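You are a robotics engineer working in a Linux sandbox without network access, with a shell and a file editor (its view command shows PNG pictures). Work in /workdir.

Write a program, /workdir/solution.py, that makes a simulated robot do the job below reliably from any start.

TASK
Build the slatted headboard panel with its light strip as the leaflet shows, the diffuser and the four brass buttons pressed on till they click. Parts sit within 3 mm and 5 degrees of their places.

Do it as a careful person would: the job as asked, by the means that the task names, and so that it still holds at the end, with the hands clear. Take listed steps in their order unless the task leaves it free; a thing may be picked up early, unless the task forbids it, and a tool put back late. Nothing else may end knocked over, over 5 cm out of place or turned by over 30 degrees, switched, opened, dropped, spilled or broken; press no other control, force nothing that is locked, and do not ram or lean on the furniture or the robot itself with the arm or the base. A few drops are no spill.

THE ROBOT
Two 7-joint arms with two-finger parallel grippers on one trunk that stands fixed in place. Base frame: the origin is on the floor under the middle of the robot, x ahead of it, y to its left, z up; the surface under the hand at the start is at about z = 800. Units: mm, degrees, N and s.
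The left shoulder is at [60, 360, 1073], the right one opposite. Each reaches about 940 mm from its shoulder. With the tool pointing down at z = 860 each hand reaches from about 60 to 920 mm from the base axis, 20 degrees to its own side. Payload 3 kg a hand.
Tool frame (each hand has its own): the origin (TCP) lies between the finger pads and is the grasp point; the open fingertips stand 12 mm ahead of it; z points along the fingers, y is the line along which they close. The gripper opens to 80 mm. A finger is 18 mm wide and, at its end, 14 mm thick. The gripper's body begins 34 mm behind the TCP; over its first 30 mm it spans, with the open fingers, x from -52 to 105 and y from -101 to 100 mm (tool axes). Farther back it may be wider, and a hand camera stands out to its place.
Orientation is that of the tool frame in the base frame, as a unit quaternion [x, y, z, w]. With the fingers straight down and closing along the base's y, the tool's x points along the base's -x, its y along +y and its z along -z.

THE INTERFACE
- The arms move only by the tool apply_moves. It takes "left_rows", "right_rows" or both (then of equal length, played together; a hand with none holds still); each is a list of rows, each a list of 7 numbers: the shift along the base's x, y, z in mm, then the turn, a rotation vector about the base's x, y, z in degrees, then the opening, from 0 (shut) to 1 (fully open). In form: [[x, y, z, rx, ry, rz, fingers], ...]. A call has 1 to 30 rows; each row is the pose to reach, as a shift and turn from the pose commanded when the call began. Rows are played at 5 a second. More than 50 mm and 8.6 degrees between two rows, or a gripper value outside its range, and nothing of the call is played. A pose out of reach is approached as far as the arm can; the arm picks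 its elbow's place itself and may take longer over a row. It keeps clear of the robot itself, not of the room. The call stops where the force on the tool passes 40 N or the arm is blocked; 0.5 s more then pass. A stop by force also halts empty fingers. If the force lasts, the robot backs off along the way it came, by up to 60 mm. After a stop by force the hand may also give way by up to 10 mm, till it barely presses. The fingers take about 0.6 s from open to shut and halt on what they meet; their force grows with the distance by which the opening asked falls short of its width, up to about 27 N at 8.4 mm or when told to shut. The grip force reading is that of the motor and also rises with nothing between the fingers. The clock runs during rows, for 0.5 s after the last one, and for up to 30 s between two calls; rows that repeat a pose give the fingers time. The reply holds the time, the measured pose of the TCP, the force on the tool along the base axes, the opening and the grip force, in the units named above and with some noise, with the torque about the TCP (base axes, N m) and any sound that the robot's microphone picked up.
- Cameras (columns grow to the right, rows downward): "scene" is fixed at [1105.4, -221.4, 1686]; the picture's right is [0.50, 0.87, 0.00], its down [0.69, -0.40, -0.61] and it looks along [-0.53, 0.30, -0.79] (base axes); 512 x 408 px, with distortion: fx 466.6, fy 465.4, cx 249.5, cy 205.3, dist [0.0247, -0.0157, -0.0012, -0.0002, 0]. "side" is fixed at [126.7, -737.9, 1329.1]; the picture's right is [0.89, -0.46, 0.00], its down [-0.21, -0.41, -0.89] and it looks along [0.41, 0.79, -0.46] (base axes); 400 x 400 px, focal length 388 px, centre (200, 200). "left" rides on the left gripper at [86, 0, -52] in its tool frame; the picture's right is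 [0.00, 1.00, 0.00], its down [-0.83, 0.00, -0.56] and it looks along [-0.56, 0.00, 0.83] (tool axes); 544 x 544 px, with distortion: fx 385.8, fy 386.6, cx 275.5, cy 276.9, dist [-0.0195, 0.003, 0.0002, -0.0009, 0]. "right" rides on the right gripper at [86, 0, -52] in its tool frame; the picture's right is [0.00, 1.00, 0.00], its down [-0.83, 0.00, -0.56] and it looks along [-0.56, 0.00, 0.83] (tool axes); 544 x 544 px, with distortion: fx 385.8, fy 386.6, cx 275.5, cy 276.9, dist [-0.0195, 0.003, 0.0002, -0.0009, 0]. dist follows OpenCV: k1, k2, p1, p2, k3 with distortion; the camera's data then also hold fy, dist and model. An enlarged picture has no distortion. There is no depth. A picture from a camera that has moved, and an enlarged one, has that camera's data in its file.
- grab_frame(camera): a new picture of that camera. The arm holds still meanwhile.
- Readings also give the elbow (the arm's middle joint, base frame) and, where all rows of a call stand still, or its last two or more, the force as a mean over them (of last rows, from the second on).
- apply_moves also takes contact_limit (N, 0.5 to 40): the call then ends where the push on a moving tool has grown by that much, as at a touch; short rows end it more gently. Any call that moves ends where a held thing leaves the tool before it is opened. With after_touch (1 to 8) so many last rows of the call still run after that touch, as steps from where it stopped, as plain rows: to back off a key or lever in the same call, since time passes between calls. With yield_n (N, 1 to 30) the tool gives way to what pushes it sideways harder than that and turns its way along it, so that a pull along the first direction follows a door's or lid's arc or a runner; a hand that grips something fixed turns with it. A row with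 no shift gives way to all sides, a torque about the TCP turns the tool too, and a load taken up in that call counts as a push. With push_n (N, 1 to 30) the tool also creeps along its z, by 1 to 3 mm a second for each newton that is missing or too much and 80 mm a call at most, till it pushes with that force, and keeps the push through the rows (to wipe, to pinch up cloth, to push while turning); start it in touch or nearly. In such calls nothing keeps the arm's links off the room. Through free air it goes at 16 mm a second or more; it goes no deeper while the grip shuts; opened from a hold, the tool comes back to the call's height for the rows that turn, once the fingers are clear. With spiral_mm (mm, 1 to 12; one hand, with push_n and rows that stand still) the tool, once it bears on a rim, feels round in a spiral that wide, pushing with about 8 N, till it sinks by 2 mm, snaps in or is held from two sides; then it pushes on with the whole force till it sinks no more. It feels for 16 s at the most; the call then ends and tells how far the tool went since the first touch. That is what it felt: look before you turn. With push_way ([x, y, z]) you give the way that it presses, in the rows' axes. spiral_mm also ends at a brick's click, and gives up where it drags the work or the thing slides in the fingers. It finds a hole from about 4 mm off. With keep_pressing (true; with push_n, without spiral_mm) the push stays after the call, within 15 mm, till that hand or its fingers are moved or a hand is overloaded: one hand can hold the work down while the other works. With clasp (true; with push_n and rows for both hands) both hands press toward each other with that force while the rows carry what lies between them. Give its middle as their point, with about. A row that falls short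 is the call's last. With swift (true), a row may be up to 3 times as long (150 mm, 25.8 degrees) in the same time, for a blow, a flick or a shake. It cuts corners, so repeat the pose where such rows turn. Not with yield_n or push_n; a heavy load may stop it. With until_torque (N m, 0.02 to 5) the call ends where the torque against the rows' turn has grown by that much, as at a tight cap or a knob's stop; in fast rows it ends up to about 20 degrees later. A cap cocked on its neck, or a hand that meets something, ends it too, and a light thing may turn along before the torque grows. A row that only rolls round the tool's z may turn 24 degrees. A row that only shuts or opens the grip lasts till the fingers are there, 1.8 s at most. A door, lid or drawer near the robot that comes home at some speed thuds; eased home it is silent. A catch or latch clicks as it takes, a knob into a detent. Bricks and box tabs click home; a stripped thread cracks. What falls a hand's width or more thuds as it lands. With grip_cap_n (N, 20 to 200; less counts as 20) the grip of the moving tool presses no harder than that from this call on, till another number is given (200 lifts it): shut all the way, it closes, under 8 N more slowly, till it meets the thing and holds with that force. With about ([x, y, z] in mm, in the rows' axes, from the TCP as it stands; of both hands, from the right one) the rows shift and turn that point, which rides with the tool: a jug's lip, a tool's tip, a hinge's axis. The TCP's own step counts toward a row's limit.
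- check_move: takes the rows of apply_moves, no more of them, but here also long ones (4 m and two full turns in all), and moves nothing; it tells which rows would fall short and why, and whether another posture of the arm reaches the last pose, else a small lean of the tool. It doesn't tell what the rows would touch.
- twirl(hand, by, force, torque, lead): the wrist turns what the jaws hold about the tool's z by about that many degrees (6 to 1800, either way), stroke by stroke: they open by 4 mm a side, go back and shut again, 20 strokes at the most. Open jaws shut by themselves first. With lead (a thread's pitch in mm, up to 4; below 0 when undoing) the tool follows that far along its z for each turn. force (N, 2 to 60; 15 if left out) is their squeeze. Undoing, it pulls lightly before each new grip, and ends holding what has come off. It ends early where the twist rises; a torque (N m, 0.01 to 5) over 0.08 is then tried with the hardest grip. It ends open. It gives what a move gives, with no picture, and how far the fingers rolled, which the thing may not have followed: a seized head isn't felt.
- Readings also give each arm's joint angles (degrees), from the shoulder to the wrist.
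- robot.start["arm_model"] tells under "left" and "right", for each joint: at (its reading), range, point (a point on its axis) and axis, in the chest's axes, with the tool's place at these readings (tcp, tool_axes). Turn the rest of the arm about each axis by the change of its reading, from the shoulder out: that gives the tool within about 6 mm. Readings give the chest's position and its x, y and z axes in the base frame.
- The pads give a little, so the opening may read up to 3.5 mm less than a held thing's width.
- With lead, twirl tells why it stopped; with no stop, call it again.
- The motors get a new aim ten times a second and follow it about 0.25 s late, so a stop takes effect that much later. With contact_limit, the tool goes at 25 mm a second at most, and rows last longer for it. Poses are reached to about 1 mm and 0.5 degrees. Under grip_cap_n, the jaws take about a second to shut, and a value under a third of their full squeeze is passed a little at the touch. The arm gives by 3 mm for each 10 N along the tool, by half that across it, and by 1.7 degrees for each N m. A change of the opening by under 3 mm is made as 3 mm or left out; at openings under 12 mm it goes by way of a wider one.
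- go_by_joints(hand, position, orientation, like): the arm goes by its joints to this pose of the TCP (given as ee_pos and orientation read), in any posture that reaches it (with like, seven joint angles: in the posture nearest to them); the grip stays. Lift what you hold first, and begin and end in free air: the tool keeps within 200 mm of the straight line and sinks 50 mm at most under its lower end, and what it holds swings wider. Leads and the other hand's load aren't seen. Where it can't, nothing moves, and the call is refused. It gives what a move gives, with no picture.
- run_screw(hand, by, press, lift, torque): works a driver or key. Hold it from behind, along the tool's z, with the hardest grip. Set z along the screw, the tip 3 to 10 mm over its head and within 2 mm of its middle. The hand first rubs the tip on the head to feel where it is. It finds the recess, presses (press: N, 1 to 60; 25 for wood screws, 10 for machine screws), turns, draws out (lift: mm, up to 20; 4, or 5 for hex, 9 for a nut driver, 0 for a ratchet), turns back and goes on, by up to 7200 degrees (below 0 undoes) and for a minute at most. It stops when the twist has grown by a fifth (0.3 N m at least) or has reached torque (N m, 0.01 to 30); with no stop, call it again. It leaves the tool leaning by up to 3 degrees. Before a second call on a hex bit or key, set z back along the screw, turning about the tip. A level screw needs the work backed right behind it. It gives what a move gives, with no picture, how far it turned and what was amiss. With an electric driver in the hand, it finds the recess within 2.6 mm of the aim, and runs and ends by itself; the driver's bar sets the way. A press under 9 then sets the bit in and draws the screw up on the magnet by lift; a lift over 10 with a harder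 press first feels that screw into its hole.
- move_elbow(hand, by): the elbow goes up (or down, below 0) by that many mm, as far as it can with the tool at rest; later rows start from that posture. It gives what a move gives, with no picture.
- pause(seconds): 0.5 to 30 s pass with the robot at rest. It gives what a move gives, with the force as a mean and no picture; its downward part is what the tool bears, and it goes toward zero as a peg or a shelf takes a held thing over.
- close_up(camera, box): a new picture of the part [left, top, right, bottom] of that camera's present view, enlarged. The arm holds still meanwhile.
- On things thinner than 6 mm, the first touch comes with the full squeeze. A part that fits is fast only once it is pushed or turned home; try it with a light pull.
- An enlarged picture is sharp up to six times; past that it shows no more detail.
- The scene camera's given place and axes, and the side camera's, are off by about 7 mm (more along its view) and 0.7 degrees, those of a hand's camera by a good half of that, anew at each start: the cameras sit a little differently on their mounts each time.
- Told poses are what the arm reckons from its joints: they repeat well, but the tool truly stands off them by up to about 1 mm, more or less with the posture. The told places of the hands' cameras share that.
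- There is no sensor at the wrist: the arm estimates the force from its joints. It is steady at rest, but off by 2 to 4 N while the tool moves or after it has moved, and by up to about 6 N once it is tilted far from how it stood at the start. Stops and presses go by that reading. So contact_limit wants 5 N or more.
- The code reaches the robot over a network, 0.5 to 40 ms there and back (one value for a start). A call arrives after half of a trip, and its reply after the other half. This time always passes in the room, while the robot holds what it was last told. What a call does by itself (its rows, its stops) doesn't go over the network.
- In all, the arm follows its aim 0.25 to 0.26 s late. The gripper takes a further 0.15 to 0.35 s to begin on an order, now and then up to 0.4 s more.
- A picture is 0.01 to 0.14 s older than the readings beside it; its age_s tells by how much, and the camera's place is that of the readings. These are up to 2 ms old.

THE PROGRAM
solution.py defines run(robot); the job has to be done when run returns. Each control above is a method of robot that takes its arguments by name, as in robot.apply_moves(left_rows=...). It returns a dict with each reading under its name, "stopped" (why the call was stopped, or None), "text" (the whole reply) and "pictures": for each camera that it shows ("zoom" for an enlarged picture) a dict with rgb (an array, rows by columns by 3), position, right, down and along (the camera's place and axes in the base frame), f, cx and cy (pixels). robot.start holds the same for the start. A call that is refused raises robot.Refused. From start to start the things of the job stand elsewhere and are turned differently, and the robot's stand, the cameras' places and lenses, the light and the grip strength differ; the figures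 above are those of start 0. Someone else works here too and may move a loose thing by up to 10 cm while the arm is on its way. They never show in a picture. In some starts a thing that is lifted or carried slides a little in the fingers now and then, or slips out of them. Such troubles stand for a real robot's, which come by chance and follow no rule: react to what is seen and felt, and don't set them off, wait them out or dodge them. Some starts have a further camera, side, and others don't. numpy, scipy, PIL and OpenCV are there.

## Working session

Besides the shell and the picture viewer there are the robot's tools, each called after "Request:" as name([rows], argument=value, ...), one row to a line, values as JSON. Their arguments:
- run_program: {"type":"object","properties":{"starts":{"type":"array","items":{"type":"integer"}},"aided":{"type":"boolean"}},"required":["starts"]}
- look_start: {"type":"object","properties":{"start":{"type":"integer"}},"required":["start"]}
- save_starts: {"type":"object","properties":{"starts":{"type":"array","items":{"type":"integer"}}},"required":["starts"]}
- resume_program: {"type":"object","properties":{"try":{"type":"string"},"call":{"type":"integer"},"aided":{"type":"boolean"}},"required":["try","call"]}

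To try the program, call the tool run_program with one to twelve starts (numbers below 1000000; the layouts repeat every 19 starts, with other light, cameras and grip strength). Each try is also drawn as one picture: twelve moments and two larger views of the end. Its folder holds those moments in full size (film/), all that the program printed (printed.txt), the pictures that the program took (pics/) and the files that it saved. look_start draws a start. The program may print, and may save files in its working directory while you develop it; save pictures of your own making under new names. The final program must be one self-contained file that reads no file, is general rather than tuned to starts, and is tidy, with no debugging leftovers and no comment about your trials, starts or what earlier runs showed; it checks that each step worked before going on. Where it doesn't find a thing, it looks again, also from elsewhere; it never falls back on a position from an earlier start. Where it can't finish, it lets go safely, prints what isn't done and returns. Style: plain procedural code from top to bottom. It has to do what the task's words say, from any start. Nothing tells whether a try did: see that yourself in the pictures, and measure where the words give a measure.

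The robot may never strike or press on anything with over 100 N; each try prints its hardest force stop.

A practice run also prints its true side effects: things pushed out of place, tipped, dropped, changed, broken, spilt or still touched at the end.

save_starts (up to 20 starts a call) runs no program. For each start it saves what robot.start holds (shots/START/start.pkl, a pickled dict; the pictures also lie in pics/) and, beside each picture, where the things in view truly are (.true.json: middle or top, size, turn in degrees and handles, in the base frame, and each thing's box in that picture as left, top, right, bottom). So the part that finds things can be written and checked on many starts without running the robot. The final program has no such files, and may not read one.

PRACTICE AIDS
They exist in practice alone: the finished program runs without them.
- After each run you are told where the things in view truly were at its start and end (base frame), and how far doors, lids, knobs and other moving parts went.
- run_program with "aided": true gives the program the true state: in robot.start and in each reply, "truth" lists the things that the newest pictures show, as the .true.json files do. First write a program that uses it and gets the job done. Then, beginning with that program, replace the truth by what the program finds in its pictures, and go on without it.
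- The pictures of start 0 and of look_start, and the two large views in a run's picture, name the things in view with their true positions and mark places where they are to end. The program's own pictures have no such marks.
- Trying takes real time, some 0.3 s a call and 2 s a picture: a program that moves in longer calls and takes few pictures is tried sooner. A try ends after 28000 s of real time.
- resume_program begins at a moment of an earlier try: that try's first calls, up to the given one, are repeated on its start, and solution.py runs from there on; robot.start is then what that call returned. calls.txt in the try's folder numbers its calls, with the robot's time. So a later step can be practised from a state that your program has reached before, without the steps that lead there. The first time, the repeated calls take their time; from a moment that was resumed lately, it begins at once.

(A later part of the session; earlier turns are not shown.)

```bash
cd /workdir; cat src/b_shapes.py; cat runs/033_start160/log.txt | cut -c1-260 | tail -60
```

```text
# ---------------------------------------------------------------- shapes
# An edge is a list of samples (point, direction); a box is (low corner, high corner).

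def line(a, b):
    a, b = np.array(a, float), np.array(b, float)
    span = length(b - a)
    count = int(np.ceil(span / (3 if span < 45 else 6)))
    steps = (np.arange(count)[:, None] + 0.75) / (count + 0.5)
    return np.hstack([a + (b - a) * steps, np.tile((b - a) / span, (count, 1))])


def outline(corners):
    return [line(a, b) for a, b in zip(corners, corners[1:] + corners[:1])]


def rectangle(x, y, z, middle=0.0):
    return outline([(middle - x, -y, z), (middle + x, -y, z), (middle + x, y, z), (middle - x, y, z)])


def circle(x, y, z, radius, count=12):
    angle = np.arange(count) * 2 * np.pi / count
    cos, sin, zero = np.cos(angle), np.sin(angle), np.zeros(count)
    return np.stack([x + radius * cos, y + radius * sin, z + zero, -sin, cos, zero], 1)


def prism(profile, half):
    """The edges of an (x, z) profile drawn out along y."""
    edges = [line((x, -half, z), (x, half, z)) for x, z in profile]
    for y in (-half, half):
        edges += outline([(x, y, z) for x, z in profile])
    return edges


def box(x0, x1, y0, y1, z0, z1):
    return np.array([[x0, y0, z0], [x1, y1, z1]], float)


def make_shape(size, edges, boxes, posts=()):
    """Posts are upright cylinders (x, y, radius, foot, top), whose outline depends on the view."""
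    return {'size': np.array(size, float), 'edges': np.vstack(edges), 'boxes': np.array(boxes), 'posts': posts}


def bridge_shape(height, groove):
    """A slat or the channel: a bar with two notches underneath."""
    top, foot, notch = height / 2, -height / 2, 4 - height / 2
    underside = [(80, foot), (56.5, foot), (56.5, notch), (33.5, notch), (33.5, foot)]
    edges = prism([(-80, top), (80, top)] + underside + [(-x, z) for x, z in underside[::-1]], 10)
    boxes = [box(a, b, -10, 10, foot, top - groove) for a, b in ((-80, -56.5), (-33.5, 33.5), (56.5, 80))]
    boxes.append(box(-80, 80, -10, 10, notch, top - groove))
    if groove:
        edges += rectangle(65.5, 6.5, top) + rectangle(65.5, 6.5, top - groove)
        boxes += [box(-80, 80, a, a + 3.5, notch, top) for a in (-10, 6.5)]
        boxes += [box(a, a + 14.5, -10, 10, notch, top) for a in (-80, 65.5)]
    return make_shape((160, 20, height), edges, boxes)


def batten_shape():
    profile, teeth, last = [(-147.5, -10), (-147.5, 10)], [], -147.5
    for notch in range(-3, 4):
        a, b = notch * NOTCH_PITCH - 10.3, notch * NOTCH_PITCH + 10.3
        profile += [(a - 1.5, 10), (a, 8.5), (a, 0), (b, 0), (b, 8.5), (b + 1.5, 10)]
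        teeth.append(box(last, a, -11, 11, -10, 8.5))
        last = b
    edges = prism(profile + [(147.5, 10), (147.5, -10)], 11)
    edges += [circle(x, 0, z, 4.5) for x in (-133, 133) for z in (-10, 10)]
    teeth.append(box(last, 147.5, -11, 11, -10, 8.5))
    crowns = [tooth + [[1.5, 0, 0], [-1.5, 0, 1.5]] for tooth in teeth]
    return make_shape((295, 22, 20), edges, [box(-147.5, 147.5, -11, 11, -10, 0)] + teeth + crowns)


def rail_shape():
    """The lip points along +y."""
    edges = np.vstack(prism([(-16, -19), (-16, 19), (16, 19), (16, 15), (6, 15), (6, -19)], 150))
    holes = [circle(x, -5, z, 4.5, 16) for x in (-110, 110) for z in (-19, 19)]
    return make_shape((300, 32, 38), [edges[:, [1, 0, 2, 4, 3, 5]]] + holes,
                      [box(-150, 150, -16, 6, -19, 19), box(-150, 150, -16, 16, 15, 19)])


def plain_shape(size, marks):
    x, y, z = np.array(size) / 2
    return make_shape(size, prism([(-x, -z), (-x, z), (x, z), (x, -z)], y) + marks, [box(-x, x, -y, y, -z, z)])


def panel_shape():
    """The frame lies in the middle of the top face."""
    posts = [(x, y, 4, 0, 11) for x, y in SHORT_DOWELS] + [(x, y, 4, 0, 45) for x, y in TALL_DOWELS]
    tips = [circle(x, y, top + 3, 2.4, 8) for x, y, _, _, top in posts]
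    boxes = [box(x - 2.8, x + 2.8, y - 2.8, y + 2.8, 0, top) for x, y, _, _, top in posts]
    return make_shape((210, 300, 12), rectangle(105, 150, 0) + tips, boxes + [box(-105, 105, -150, 150, -12, 0)], posts)


def jig_shape():
    """The work board and the four corners that hold the panel, in the panel's frame."""
    corner = (box(75, 116, 150, 161, BOARD_LEVEL, 0), box(105, 116, 120, 161, BOARD_LEVEL, 0))
    corners = [np.sort(part * [x, y, 1], 0) for part in corner for x in (-1, 1) for y in (-1, 1)]
    return make_shape((340, 900, 12), rectangle(170, 450, BOARD_LEVEL, -40),
                      [box(-210, 130, -450, 450, TABLE_LEVEL, BOARD_LEVEL)] + corners)


def leaflet_shape():
    """The leaning card with its ruled boxes, and its foot plate. The frame lies in the middle of the lower edge."""
    def on_card(y, up):
        return up * 0.5, y, up * 0.866

    edges = outline([on_card(-210, 7), on_card(210, 7), on_card(210, 304), on_card(-210, 304)])
    edges += [line(on_card(-202, up), on_card(202, up)) for up in (14.5, 102, 190, 278)]
    edges += [line(on_card(y, 15), on_card(y, 278)) for y in (-202, 101, 202)]
    steps = [box(up * 0.5 + 1, 160, -210, 210, 0, up * 0.866) for up in range(8, 305, 8)]
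    return make_shape((160, 420, 264), edges, steps + [box(4, 200, -210, 210, 0, 3)])


def nose_shape(sections, rims):
    """The round nose of a tool that overhangs the bench. The frame lies in its tip, z along it."""
    posts = [(0, 0, radius, foot, top) for radius, foot, top in sections]
    boxes = [box(-0.7 * radius, 0.7 * radius, -0.7 * radius, 0.7 * radius, foot, top) for radius, foot, top in sections]
    edges = [circle(0, 0, z, radius, 12 + int(1.5 * radius)) for z, radius in rims]
    return make_shape((56, 56, 260), edges, boxes, posts)


def assembly_shape(parts):
    """The panel with these parts in their seats, as one shape."""
    panel = SHAPES['panel']
    edges, boxes = [panel['edges']], [panel['boxes']]
    for part in parts:
        shape, pose = SHAPES[part['kind']], part['pose']
        edges.append(np.hstack([apply(pose, shape['edges'][:, :3]), shape['edges'][:, 3:] @ pose[:3, :3].T]))
        boxes.append(np.sort(apply(pose, shape['boxes']), 1))
    return make_shape(panel['size'], edges, np.vstack(boxes), panel['posts'])


LED_PLACES = (np.arange(8) - 3.5) * 15
SHAPES = {
    'panel': panel_shape(),
    'jig': jig_shape(),
    'leaflet': leaflet_shape(),
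    'drill': nose_shape(((3.2, 0, 45), (20, 45, 100), (28, 100, 260)), ((0, 3.2), (45, 8.5), (92, 20.5), (113, 26))),
    'glue gun': nose_shape(((7, 0, 32), (15, 32, 85), (24, 85, 165), (6, 165, 240)), ((32, 10), (165, 20))),
    'batten': batten_shape(),
    'channel': bridge_shape(18, 5),
    'strip': plain_shape((130, 12, 10.6), [edge for x in LED_PLACES for edge in rectangle(3, 3, 5.6, x)]),
    'diffuser': plain_shape((160, 20, 9), rectangle(65.5, 6.5, -4.5)),
    'oak slat': bridge_shape(27, 0),
    'walnut slat': bridge_shape(27, 0),
    'rail': rail_shape(),
    'button': make_shape((18, 18, 15), [circle(0, 0, -7.5, 9, 28)],
                         [box(-x, x, -y, y, -7.5, 7.5) for x, y in ((8.5, 4), (7, 7), (4, 8.5))]),
}


def post_edges(eye, x, y, radius, foot, top):
    toward = np.arctan2(eye[1] - y, eye[0] - x)
    spread = np.arccos(min(radius / np.hypot(eye[0] - x, eye[1] - y), 1))
    rims = [(x + radius * np.cos(angle), y + radius * np.sin(angle)) for angle in (toward - spread, toward + spread)]
    return [line((*rim, foot), (*rim, top)) for rim in rims]


def button_edges(eye):
    """What this eye sees of a button: the rims of its base, hole and dome, and its outline."""
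    base, shoulder = SHAPES['button']['edges'], circle(0, 0, 3.7, 9, 28)
    outward = base[:, :3] * [1 / 9, 1 / 9, 0]
    side_seen = ((eye - base[:, :3]) * outward).sum(1) > 0
    dome_seen = ((eye - shoulder[:, :3]) * (outward + [0, 0, 1])).sum(1) > 0
    edges = [base[side_seen | (eye[2] < -7.5)], shoulder[side_seen | dome_seen]]
    if np.hypot(*eye[:2]) > 0.2 * length(eye):
        edges += post_edges(eye, 0, 0, 9, -7.5, 3.7)
    if eye[2] < -0.25 * length(eye):
        edges.append(circle(0, 0, -7.5, 4.2, 20))
    axes = np.linalg.svd([eye - [0, 0, -5]])[2][[1, 2, 0]]
    dome = circle(0, 0, 0, 12.5, 40).reshape(-1, 2, 3) @ axes + [[0, 0, -5], [0, 0, 0]]
    return np.vstack(edges + [dome[dome[:, 0, 2] > 4.5].reshape(-1, 6)])


def finger_boxes(gap):
    """Both fingers in the tool frame."""
    steps = ((14, -6, 12), (18, -15, -6), (22, -24, -15), (26, -34, -24))
    one = [box(-9, 9, gap / 2, gap / 2 + thickness, back, front) for thickness, back, front in steps]
    return np.array(one + [np.sort(part * [1, -1, 1], 0) for part in one])


[5] leaflet [136.26  -2.05 -24.  ] -0.07 0.89
[15] calibrated left 5 [ 1.36 -1.17 -6.81 -0.07 -0.24  0.26 -0.54  0.02 -0.   -0.    0.   -0.5 ] 0.17
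[19] drill [185.61 381.49 183.67] -0.14 0.77
[23] scan 8 oak(-56,275,1|0.95) oak(-120,481,-14|0.91) oak(177,306,-10|0.90) wal(45,275,1|0.88) cha(28,456,-3|0.83) oak(-5,275,1|0.82) wal(-158,275,1|0.84) str(134,147,-13|0.75)
[34] calibrated right 5 [-3.5   0.25  5.99 -0.13  0.04  0.08 -1.4   0.86  1.25 -0.    0.01 -0.12] 0.24
[38] glue gun [ 107.48 -557.23  101.07] -58.23 0.59
[42] scan 16 rai(-28,-371,8|0.86) rai(-28,-309,8|0.86) bat(-28,-199,0|0.82) bat(-28,-252,0|0.80) but(-150,-471,-17|0.80) but(28,-469,-16|0.75) but(97,-483,-16|0.68) but(-101,-457,-12|0.67)
[46] scan 17 dif(-158,-87,-6|0.97)
[46] leaflet [140.75   2.51 -24.  ] -0.27 0.81
[46] ==== step 0 batten cpu 75
[50] inspect batten [ -28.5 -199.6   -1.5] yaw 0.0 tilt 1.2 clarity 0.76
[52] pick batten right cost 0.41 leeway 16 hold [-18.   0.   5.] pitch 0.0 fix [ 0.2  -0.33  0.57] 0.84 support 0.69 405
[55]   miss [-0.33 -0.36 -0.4 ]
[56]   gap 21.6 False
[60]   hold change [1.13 0.13 0.35] [ 0.01  0.33 -0.38] merit 0.68 20
[60]   assembly [-0.02 -0.21  0.24] -0.01 0.81
[63]   hover miss [-0.28 -0.24]
[64]   lowered [0.31 0.09 1.14] [-0.4, -0.5, 5.5] False
[70]   assembly [-0.07 -0.04  0.14] 0.02 0.85
[70]   seated batten [0.05 0.32 0.97] [ 0.03 -1.13  0.07] 0.71 1.35
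[70] ==== step 1 batten cpu 87
[74] inspect batten [ -28.9 -253.    -1.3] yaw -0.0 tilt 0.9 clarity 0.80
[76] pick batten right cost 11.87 leeway 9 hold [-18.   0.   9.] pitch 0.0 fix [-3.06  4.54 -0.17] 0.23 support 0.28 431
[80] inspect batten [ -75.5 -274.3   -0.8] yaw 0.1 tilt 0.4 clarity 0.74
[84] inspect batten [ -75.7 -273.8   -1.1] yaw 0.2 tilt 0.3 clarity 0.77
[86] pick batten right cost 12.0 leeway 16 hold [-126.    0.    5.] pitch 0.0 fix [ 0.62 -0.34  0.01] 0.27 support 0.71 282
[89]   miss [-0.26 -0.24 -0.23]
[90]   gap 21.7 False
[92] aside batten [ -30. -230.   -2.] 0.0
[94]   hold change [ 0.55 -0.49  0.27] [ 0.01 -0.16  0.18] merit 0.67 20
[95]   lowered [0.12 0.22 0.61] [-0.1, 0.1, 0.7] True
[101] inspect batten [ -30.4 -229.5   -1.3] yaw 0.3 tilt 1.1 clarity 0.80
[103] pick batten right cost 0.36 leeway 16 hold [-18.   0.   5.] pitch 0.0 fix [0.09 0.01 0.11] 0.96 support 0.68 404
[106]   miss [-0.51  0.42 -0.2 ]
[107]   gap 21.6 False
[111]   hold change [-1.    0.    0.17] [-0.02  0.08  0.04] merit 0.68 20
[111]   assembly [0.15 0.27 0.69] 0.0 0.73
[114]   hover miss [ 0.08 -0.29]
[115]   lowered [0.03 0.01 1.08] [0.0, 0.1, 5.3] False
[121]   assembly [0.09 0.31 0.3 ] 0.03 0.71
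[121]   seated batten [-0.21  0.37  0.5 ] [ 0.01 -1.24  0.21] 0.71 1.28
[121] ==== step 2 channel cpu 142
[126] inspect channel [ 27.5 456.6  -3.1] yaw 71.6 tilt 8.7 clarity 0.76
[128] pick channel left cost 1.37 leeway 16 hold [-8.  0.  9.] pitch 0.0 fix [ 0.12  0.4  -0.15] 0.48 support 0.87 186
[131]   miss [ 0.14 -0.06 -0.09]
[132]   gap 19.2 False
[136]   hold change [ 0.67 -0.36 -0.13] [ 0.98 -0.49  0.09] merit 0.87 1.2
[136]   assembly [-0.02  0.85  0.79] -0.03 0.83
[139]   hover miss [-0.03  0.23]
[140]   lowered [ 0.81 -0.28  0.45] [0.5, 0.8, 4.8] False
[146]   assembly [-0.07  0.56  0.66] 0.06 0.83
[146]   seated channel [0.22 0.44 0.09] [ 1.63 -0.12 -0.29] 0.89 1.16
[146] ==== step 3 strip cpu 156
[150] inspect strip [142.6 146.  -17.6] yaw 90.9 tilt 69.6 clarity 0.78
[150] MAKE ROOM strip None None None
```

```bash
cd /workdir; export OMP_NUM_THREADS=1; ls runs/033_start160 | head -80; cat sv2.py; cat t40.py; tail -20 runs/033_start160/printed.txt; tail -8 runs/033_start160/calls.txt
```

```text
calls.txt
check_0070.pkl
check_0121.pkl
check_0146.pkl
film
film.png
hover_0060.pkl
hover_0094.pkl
hover_0111.pkl
hover_0136.pkl
joints.txt
log.txt
pics
printed.txt
solution.py
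state_00.z
state_01.z
state_02.z
state_03.z
stock_0023.pkl
stock_0042.pkl
stock_0046.pkl
stock_0050.pkl
stock_0074.pkl
stock_0080.pkl
stock_0084.pkl
stock_0101.pkl
stock_0126.pkl
stock_0150.pkl
stops.txt
view_0005.pkl
view_0007.pkl
view_0009.pkl
view_0011.pkl
view_0013.pkl
view_0015.pkl
view_0017.pkl
view_0019.pkl
view_0021.pkl
view_0023.pkl
view_0026.pkl
view_0028.pkl
view_0030.pkl
view_0032.pkl
view_0034.pkl
view_0036.pkl
view_0038.pkl
view_0040.pkl
view_0042.pkl
view_0044.pkl
view_0046.pkl
view_0048.pkl
view_0050.pkl
view_0052.pkl
view_0060.pkl
view_0068.pkl
view_0070.pkl
view_0072.pkl
view_0074.pkl
view_0076.pkl
view_0078.pkl
view_0080.pkl
view_0082.pkl
view_0084.pkl
view_0086.pkl
view_0094.pkl
view_0099.pkl
view_0101.pkl
view_0103.pkl
view_0111.pkl
view_0119.pkl
view_0121.pkl
view_0124.pkl
view_0126.pkl
view_0128.pkl
view_0136.pkl
view_0144.pkl
view_0146.pkl
view_0148.pkl
view_0150.pkl
from off import *
import sys
ims=[]
for a in sys.argv[1:]:
    r,c=a.split(':'); run=[os.path.basename(d) for d in glob.glob('runs/'+r+'*')][0]; N=vnums(run)
    n=min(N,key=lambda k:abs(k-int(c))); im=sview(run,n)['rgb'].copy(); cv2.putText(im,r[-3:]+':'+str(n),(5,20),0,.7,(255,255,0),2); ims.append(im)
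sheet(ims,3 if len(ims)>4 or len(ims)==3 else 2,'v/a.png')
from off import *
import sys
run=sys.argv[1]; restore(run,99)
for c in sys.argv[3:]:
    S=pickle.load(open(f'runs/{run}/stock_{int(c):04d}.pkl','rb')); vs=[sview(run,c) for c in S['views']]; STATE['parts']=S['parts']; t=time.time()
    new=find_bars(vs,S['kinds'],S['middle'],S['half'],S['sure'],S['hints']); t=time.time()-t
    print(c,S['kinds'],'%.1fs'%t)
    for g in STATE['dbg']:
        if length(g['pose'][:2,3]-eval(sys.argv[2]))<40: print('  ',g['kind'],g['pose'][:3,3],'tilt %.0f cl %.2f col %.2f ev %.1f'%(tilt_of(g['pose']),g['clarity'],g['colour'],evidence(vs,g['kind'],g['pose'])),any(g is n for n in new))
    found = [other for other in take_stock(views, place, size / 2 + 100) if other['kind'] == kind]
                                ~~~~~~~~~~^^^^^^^^^^^^^^^^^^^^^^^^^^^^^^
  File "solution.py", line 1326, in take_stock
    found = find_bars(views, kinds, middle, half, sure, hints)
  File "solution.py", line 801, in find_bars
    guesses.append(rated_bar(views, rough['kind'], pose, heights, others))
                   ~~~~~~~~~^^^^^^^^^^^^^^^^^^^^^^^^^^^^^^^^^^^^^^^^^^^^^
  File "solution.py", line 774, in rated_bar
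    colour, surface = colour_match(views, kind, pose, others), apply(pose, skin(SHAPES[kind]['boxes'], 4))
                      ~~~~~~~~~~~~^^^^^^^^^^^^^^^^^^^^^^^^^^^
  File "solution.py", line 716, in colour_match
    match = likeness(shades_at(views, points, others), kind)
                     ~~~~~~~~~^^^^^^^^^^^^^^^^^^^^^^^
  File "solution.py", line 637, in shades_at
    return np.vstack([shade_of(view, colours) for view, colours in zip(views, colours_at(views, points, others))])
           ~~~~~~~~~^^^^^^^^^^^^^^^^^^^^^^^^^^^^^^^^^^^^^^^^^^^^^^^^^^^^^^^^^^^^^^^^^^^^^^^^^^^^^^^^^^^^^^^^^^^^^^
    return _nx.concatenate(arrs, 0, dtype=dtype, casting=casting)
           ~~~~~~~~~~~~~~~^^^^^^^^^^^^^^^^^^^^^^^^^^^^^^^^^^^^^^^
ValueError: need at least one array to concatenate
143 349.1 s apply_moves
144 349.1 s grab_frame
145 352.1 s apply_moves
146 352.1 s grab_frame
147 354.7 s apply_moves
148 354.8 s grab_frame
149 357.6 s apply_moves
150 357.6 s grab_frame
```

```bash
cd /workdir; export OMP_NUM_THREADS=1; python sv2.py 033_start160:21 033_start160:23 033_start160:148 033_start160:150 033_start160:44 033_start160:46; cat src/c_fit.py
```

```text
# ---------------------------------------------------------------- fitting shapes to pictures

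def make_view(hand, picture, tool, gap):
    told = shift(*picture['position'])
    left, _, right = np.linalg.svd(np.array([picture['right'], picture['down'], picture['along']]).T)
    told[:3, :3] = left @ right
    told = STATE['frame'][hand] @ told
    image = cv2.GaussianBlur(picture['rgb'].astype(np.float32), (0, 0), 0.7)
    return {'hand': hand, 'told': told, 'eye': told @ STATE['mount'][hand], 'tool': tool, 'gap': gap,
            'image': image, 'faint': 1.5 + 2 * np.median(length(np.diff(image, axis=1))),
            'focal': np.array([picture['f'], picture.get('fy') or picture['f']]),
            'centre': np.array([picture['cx'], picture['cy']]) - 0.5,
            'lens': np.zeros(5) if picture.get('dist') is None else np.array(picture['dist'])}


def pixels(view, points):
    """Where points given in the camera's frame lie in the picture."""
    x, y = (points[..., axis] / np.maximum(points[..., 2], 1) for axis in (0, 1))
    k1, k2, p1, p2, _ = view['lens']
    square = np.minimum(x * x + y * y, 2)
    scale = 1 + k1 * square + k2 * square ** 2
    bent = [x * scale + 2 * p1 * x * y + p2 * (square + 2 * x * x),
            y * scale + p1 * (square + 2 * y * y) + 2 * p2 * x * y]
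    return view['centre'] + view['focal'] * np.stack(bent, -1)


def project(view, points):
    return pixels(view, apply(inverse(view['eye']), points))


def ground_point(view, point, level):
    """Where the line of sight through the point meets this level."""
    eye = view['eye'][:3, 3]
    return eye + (point - eye) * (level - eye[2]) / (point[..., 2:] - eye[2])


def sample(image, spots):
    flat = spots.reshape(len(spots), -1, 2).astype(np.float32)
    values = cv2.remap(image, flat[..., 0], flat[..., 1], cv2.INTER_LINEAR, borderMode=cv2.BORDER_REPLICATE)
    return values.reshape(spots.shape[:-1] + image.shape[2:])


def behind(points, eye, pose, boxes, grow=-0.15):
    """Which points the boxes hide from the eye."""
    start = apply(inverse(pose), points)[:, None]
    ray = apply(inverse(pose), eye) - start + 1e-9
    a, b = (boxes[:, 0] - grow - start) / ray, (boxes[:, 1] + grow - start) / ray
    return (np.maximum(np.minimum(a, b).max(2), 0) < np.minimum(np.maximum(a, b).min(2), 1)).any(1)


def in_sight(view, points, things=()):
    """Which points are in the picture and hidden neither by the fingers nor by these things."""
    spots, eye = project(view, points), view['eye'][:3, 3]
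    seen = (spots.min(1) > 4) & (spots.max(1) < view['image'].shape[0] - 5)
    seen &= ~behind(points, eye, view['tool'], finger_boxes(view['gap'] + 1), 1)
    for thing in things:
        seen &= ~behind(points, eye, thing['pose'], SHAPES[thing['kind']]['boxes'])
    return seen


def visible_edges(view, kind, pose, others):
    """The samples of a shape's edges that this view shows, in the shape's frame."""
    eye, shape = apply(inverse(pose), view['eye'][:3, 3]), SHAPES[kind]
    if kind == 'button':
        edges = button_edges(eye)
    else:
        edges = np.vstack([shape['edges']] + [edge for post in shape['posts'] for edge in post_edges(eye, *post)])
        others = [{'kind': kind, 'pose': pose}, *others]
    ray = eye - edges[:, :3]
    across = length(np.cross(ray, edges[:, 3:])) > 0.25 * length(ray)
    return edges[across & in_sight(view, apply(pose, edges[:, :3]), others)]


def trace_edges(view, kind, pose, band, others=()):
    """Samples the picture's contrast across each visible edge, band mm to either side."""
    edges = visible_edges(view, kind, pose, others)
    if len(edges) < 3:
        return None
    relative = inverse(view['eye']) @ pose
    points = edges[:, :3]
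    spots = pixels(view, apply(relative, points))
    along = pixels(view, apply(relative, points + 0.2 * edges[:, 3:])) - spots
    along /= length(along)[:, None]
    normal = along[:, ::-1] * [-1, 1]
    scale = view['focal'][0] / np.maximum(apply(relative, points)[:, 2], 30)
    half = int(2 * min(max(band * np.median(scale), 2), 70)) + 4
    steps = np.arange(-half - 1, half + 2) / 2
    grid = (spots[:, None, None] + steps[:, None, None] * normal[:, None, None]
            + np.array([-1.5, 0, 1.5])[:, None] * along[:, None, None])
    colours = sample(view['image'], grid).mean(2)
    contrast = length(colours[:, 2:] - colours[:, :-2])
    crest = (contrast / (maximum_filter1d(contrast, 7, axis=1) + 1e-6)) ** 4
    moved = [pixels(view, apply(relative @ twist(0.01 * step), points)) for step in np.eye(6)]
    slopes = np.stack([((other - spots) * normal).sum(1) / 0.01 for other in moved], 1)
    return {'view': view, 'points': points, 'lengthwise': abs(edges[:, 3]) > 0.99, 'spots': spots, 'normal': normal,
            'scale': scale, 'half': half, 'slopes': slopes, 'contrast': contrast,
            'ridge': crest * contrast ** 2 / (contrast ** 2 + view['faint'] ** 2)}


def nearest_crests(trace, band):
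    """Offset in pixels, and weight, of the likeliest crest near each edge sample."""
    contrast, half = trace['contrast'], trace['half']
    steps = np.arange(-half + 1, half) / 2
    peak = (contrast[:, 1:-1] >= contrast[:, 2:]) & (contrast[:, 1:-1] >= contrast[:, :-2])
    width = np.maximum(0.6 * band * trace['scale'], 1.0)[:, None]
    merit = peak * np.minimum(contrast[:, 1:-1], 20) * np.exp(-0.5 * (steps / width) ** 2)
    rows, best = np.arange(len(merit)), merit.argmax(1)
    before, at, after = (contrast[rows, best + step] for step in range(3))
    offset = steps[best] + 0.25 * (before - after) / np.minimum(before - 2 * at + after, -1e-6)
    return offset, (merit.max(1) > 1.2) * np.minimum(at / 12, 1)


def traces_of(views, kind, pose, band, others):
    traces = [trace_edges(view, kind, pose, band, others) for view in views]
    return [trace for trace in traces if trace]


def search_pose(views, kind, pose, spread, others=()):
    """The pose, within about this spread of shifts and turns, whose edges meet most contrast."""
    spread = np.array(spread, float)
    size = SHAPES[kind]['size']
    sweeps = spread * [1, 1, 1, size[1] / 115, size[0] / 170, size[0] / 170]
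    traces = traces_of(views, kind, pose, 2.2 * sweeps.max(), others)
    if not traces:
        return pose
    random = np.random.default_rng(0)
    elite, cover = np.zeros((1, 6)), np.diag(spread ** 2)
    coarseness = min(800 ** (-sweeps.max() / sweeps.sum()), 0.1)
    for stage in range(5 if coarseness > 0.02 else 2):
        tries = elite[random.integers(len(elite), size=800)] + random.multivariate_normal(np.zeros(6), cover, 800)
        tries = np.vstack([elite, tries])
        score = -0.5 * ((tries / (spread + 1e-6)) ** 2).sum(1)
        for trace in traces:
            ridge = gaussian_filter1d(trace['ridge'], max(coarseness * 0.65 ** stage * trace['half'], 1.2), axis=1)
            ridge = np.pad(ridge - ridge.mean(1, keepdims=True), ((0, 0), (1, 1)))
            index = np.clip(2 * trace['slopes'] @ tries.T + trace['half'] + 1.5, 0, ridge.shape[1] - 1).astype(int)
            score += np.take_along_axis(ridge, index, 1).sum(0)
        elite = tries[np.argsort(-score)[:25]]
        cover = 0.3 * np.cov(elite.T) + 0.1 * cover
    return pose @ twist(elite[0])


def polish_pose(views, kind, pose, spread, others=(), bands=(2, 1.2, 0.8)):
    """Least squares on the nearest crests; the spread says how far the given pose is trusted."""
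    firmness, total = 1 / (np.array(spread, float) + 1e-4) ** 2, np.zeros(6)
    for band in bands:
        traces = traces_of(views, kind, pose, band, others)
        if not traces:
            break
        offset, weight = np.hstack([nearest_crests(trace, band) for trace in traces])
        slopes = np.vstack([trace['slopes'] for trace in traces])
        noise = np.hstack([np.maximum(0.2 * band * trace['scale'], 0.4) for trace in traces])
        step = np.zeros(6)
        for _ in range(5):
            trust = weight / (noise ** 2 + (offset - slopes @ step) ** 2) / 4
            step = np.linalg.solve((slopes.T * trust) @ slopes + np.diag(firmness),
                                   slopes.T @ (trust * offset) - firmness * total)
        pose, total = pose @ twist(step), total + step
    return pose


def support(views, kind, pose, others=()):
    """How clearly (0 to 1) the pictures show each visible edge sample, and which samples run lengthwise."""
    values, lengthwise = [np.zeros(0)], [np.zeros(0, bool)]
    for trace in traces_of(views, kind, pose, 1, others):
        slack = int(round(2 * max(0.75, 0.3 * np.median(trace['scale']))))
        values.append(trace['ridge'][:, trace['half'] - slack:trace['half'] + slack + 1].max(1))
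        lengthwise.append(trace['lengthwise'])
    return np.hstack(values), np.hstack(lengthwise)


def share(values):
    """The mean, a little lower where the values are few."""
    return values.sum() / (len(values) + 2)


def clarity(views, kind, pose, others=()):
    """How far the pictures bear out both the long and the short edges of a shape."""
    values, lengthwise = support(views, kind, pose, others)
    return share(values) if kind == 'button' else np.sqrt(share(values[lengthwise]) * share(values[~lengthwise]))


def evidence(views, kind, pose, others=()):
    """Grows with each edge sample that the pictures show, and falls with each that they don't."""
    return (support(views, kind, pose, others)[0] - 0.55).sum()


def likelier_way_up(views, kind, pose, others=()):
    """A bar has much the same outline upside down; only its notches, groove or lamps tell."""
    flipped = polish_pose(views, kind, pose @ turn(x=180), (0.5, 0.3, 0.3, 0.3, 0.2, 0.2), others)
    return flipped if evidence(views, kind, flipped, others) > max(evidence(views, kind, pose, others), 0) + 8 else pose


def fit_pose(views, kind, pose, spread, others=()):
    return polish_pose(views, kind, search_pose(views, kind, pose, spread, others), spread, others)


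def top_view(view, middle, half, step, others=()):
    """The picture laid onto a level square, rows along x. Also returns the points, and which are in sight."""
    offsets = np.arange(-half, half + step / 2, step)
    points = lattice(middle[0] + offsets, middle[1] + offsets, [middle[2]]).reshape(len(offsets), -1, 3)
    coarse = ground_point(view, points[::4, ::4], TABLE_LEVEL)
    seen = in_sight(view, coarse.reshape(-1, 3), others).reshape(coarse.shape[:2]).astype(np.uint8)
    seen = cv2.resize(cv2.erode(seen, None), points.shape[:2], interpolation=cv2.INTER_NEAREST) > 0
    return sample(view['image'], project(view, points)), points, seen
```

View /workdir/v/a.png

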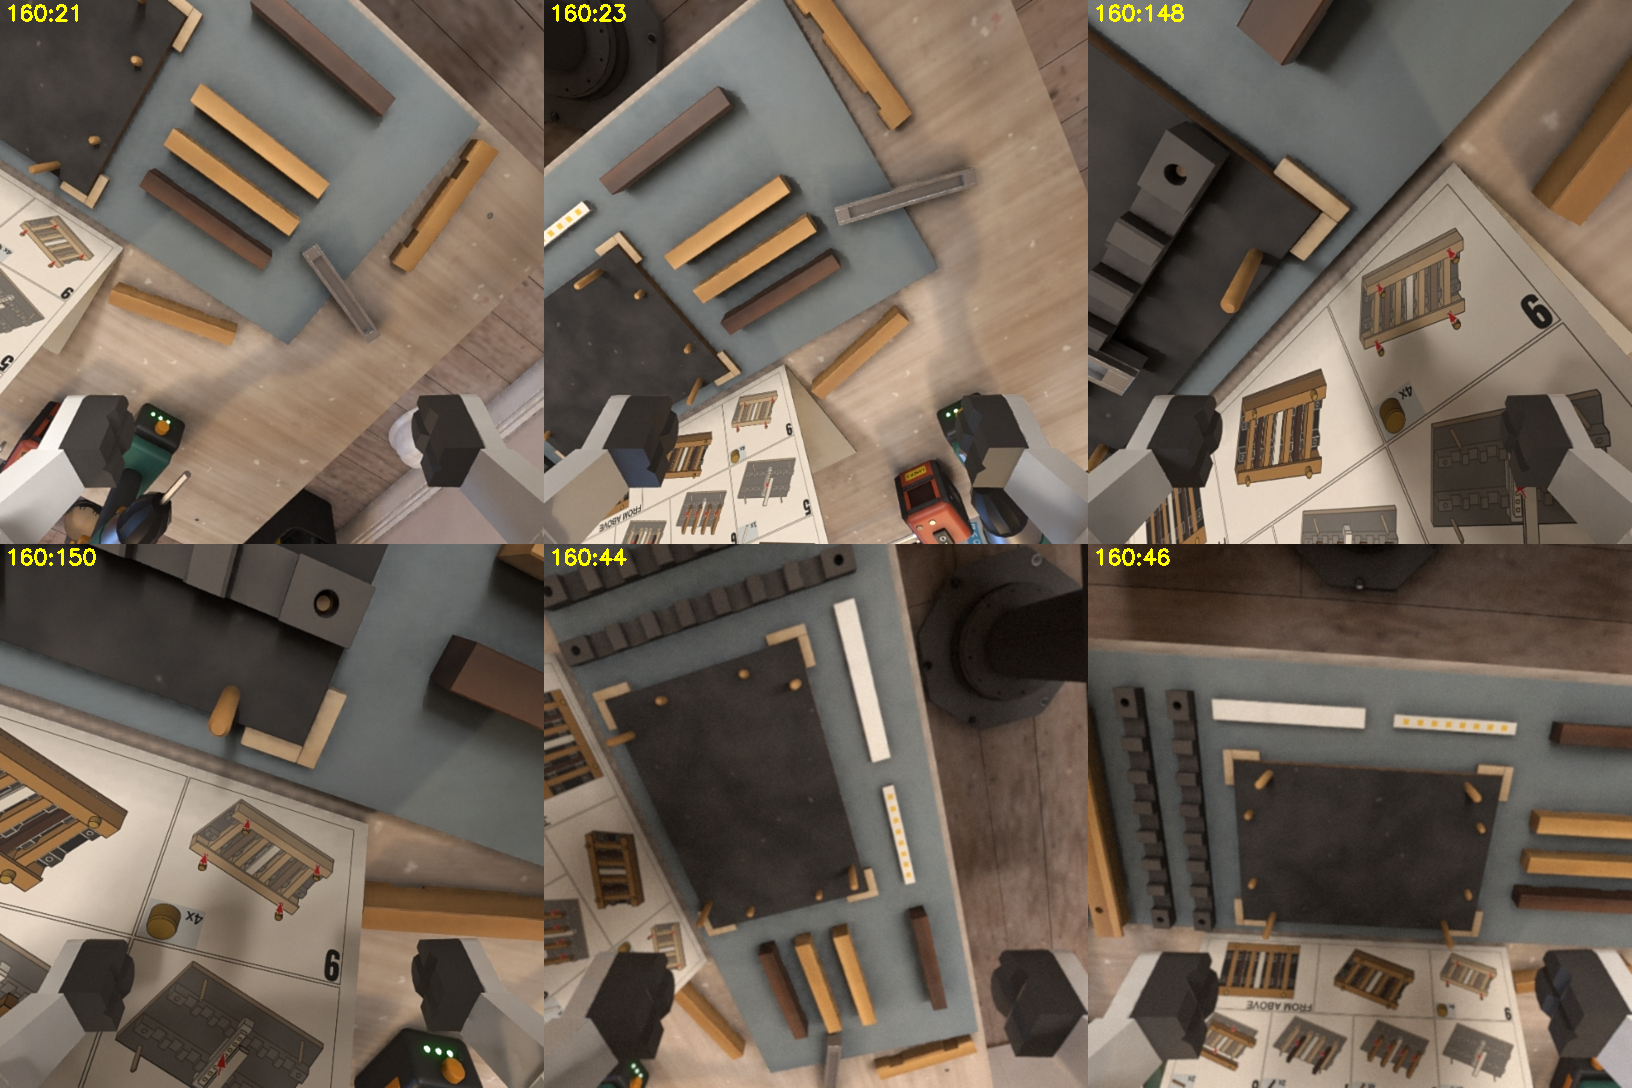

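```bash
cd /workdir; export OMP_NUM_THREADS=1; grep -n "step 10" -A40 runs/033_start163/log.txt | cut -c1-220 | head -40; python sv2.py 033_start163:329 033_start163:331 033_start163:336 033_start163:338 033_start163:340 033_start163:344
```

```text
132:[325] ==== step 10 walnut slat cpu 173
133-[329] inspect walnut slat [178.8 322.3 -13.5] yaw 107.3 tilt 90.9 clarity 0.79
134-[329] POOR ROUTE left 18.39 [139. 286. 147.] [195. 271.  41.]
135-[332] pick walnut slat left cost 6.0 leeway 16 hold [54.  -0.   9.6] pitch 90.0 fix [-0.25  0.02  0.28] 0.35 support 0.11 74
136-[332] POOR ROUTE left 19.38 [195. 271.  41.] [ 84. 370. 161.]
137-[336] inspect walnut slat [258.8 317.  -13.7] yaw 106.5 tilt 91.4 clarity 0.83
138-[340] inspect walnut slat [258.5 316.9 -13.8] yaw 106.5 tilt 90.8 clarity 0.72
139-[340] MAKE ROOM walnut slat None None None
140-[344] inspect walnut slat [258.5 316.7 -13.9] yaw 106.5 tilt 91.1 clarity 0.72
141-[344] MAKE ROOM walnut slat None None None
142-[348] inspect walnut slat [258.3 316.6 -14. ] yaw 106.4 tilt 90.7 clarity 0.73
143-[348] MAKE ROOM walnut slat None None None
144-[352] inspect walnut slat [258.2 316.8 -13.5] yaw 106.4 tilt 90.5 clarity 0.74
145-[352] MAKE ROOM walnut slat None None None
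146-[356] inspect walnut slat [258.6 316.8 -13.9] yaw 106.5 tilt 90.8 clarity 0.73
147-[356] MAKE ROOM walnut slat None None None
148-[360] inspect walnut slat [258.5 316.8 -13.9] yaw 106.5 tilt 90.7 clarity 0.74
149-[360] MAKE ROOM walnut slat None None None
150-[364] inspect walnut slat [258.5 316.7 -13.7] yaw 106.5 tilt 90.8 clarity 0.75
151-[364] MAKE ROOM walnut slat None None None
152-[368] inspect walnut slat [258.6 316.8 -13.6] yaw 106.5 tilt 91.0 clarity 0.75
153-[368] MAKE ROOM walnut slat None None None
154-[372] inspect walnut slat [258.6 316.7 -13.6] yaw 106.5 tilt 90.9 clarity 0.74
155-[372] MAKE ROOM walnut slat None None None
156-[376] inspect walnut slat [258.5 316.9 -13.6] yaw 106.5 tilt 90.9 clarity 0.76
157-[376] MAKE ROOM walnut slat None None None
158-[380] inspect walnut slat [258.5 316.7 -14.1] yaw 106.5 tilt 90.9 clarity 0.75
159-[380] MAKE ROOM walnut slat None None None
160-[384] inspect walnut slat [258.5 316.5 -14.2] yaw 106.4 tilt 90.8 clarity 0.76
161-[384] MAKE ROOM walnut slat None None None
162-[388] inspect walnut slat [258.6 316.5 -13.4] yaw 106.4 tilt 91.1 clarity 0.72
163-[388] MAKE ROOM walnut slat None None None
164-[393] inspect walnut slat [258.4 316.7 -13.8] yaw 106.4 tilt 90.9 clarity 0.72
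165-[393] MAKE ROOM walnut slat None None None
166-[397] inspect walnut slat [258.6 316.8 -13.7] yaw 106.5 tilt 91.1 clarity 0.73
167-[397] MAKE ROOM walnut slat None None None
168-[401] UNWIND left False [-53.0, -32.0, 66.3, 125.3, 30.7, 71.6, -67.1] [5.3, -11.5, 16.5, 126.9, 3.8, 64.0, -46.3]
169-[403]   last look rail 0 0.0
170-[403]   last look rail 0 0.0
171-[403]   last look button 0 0.0
```

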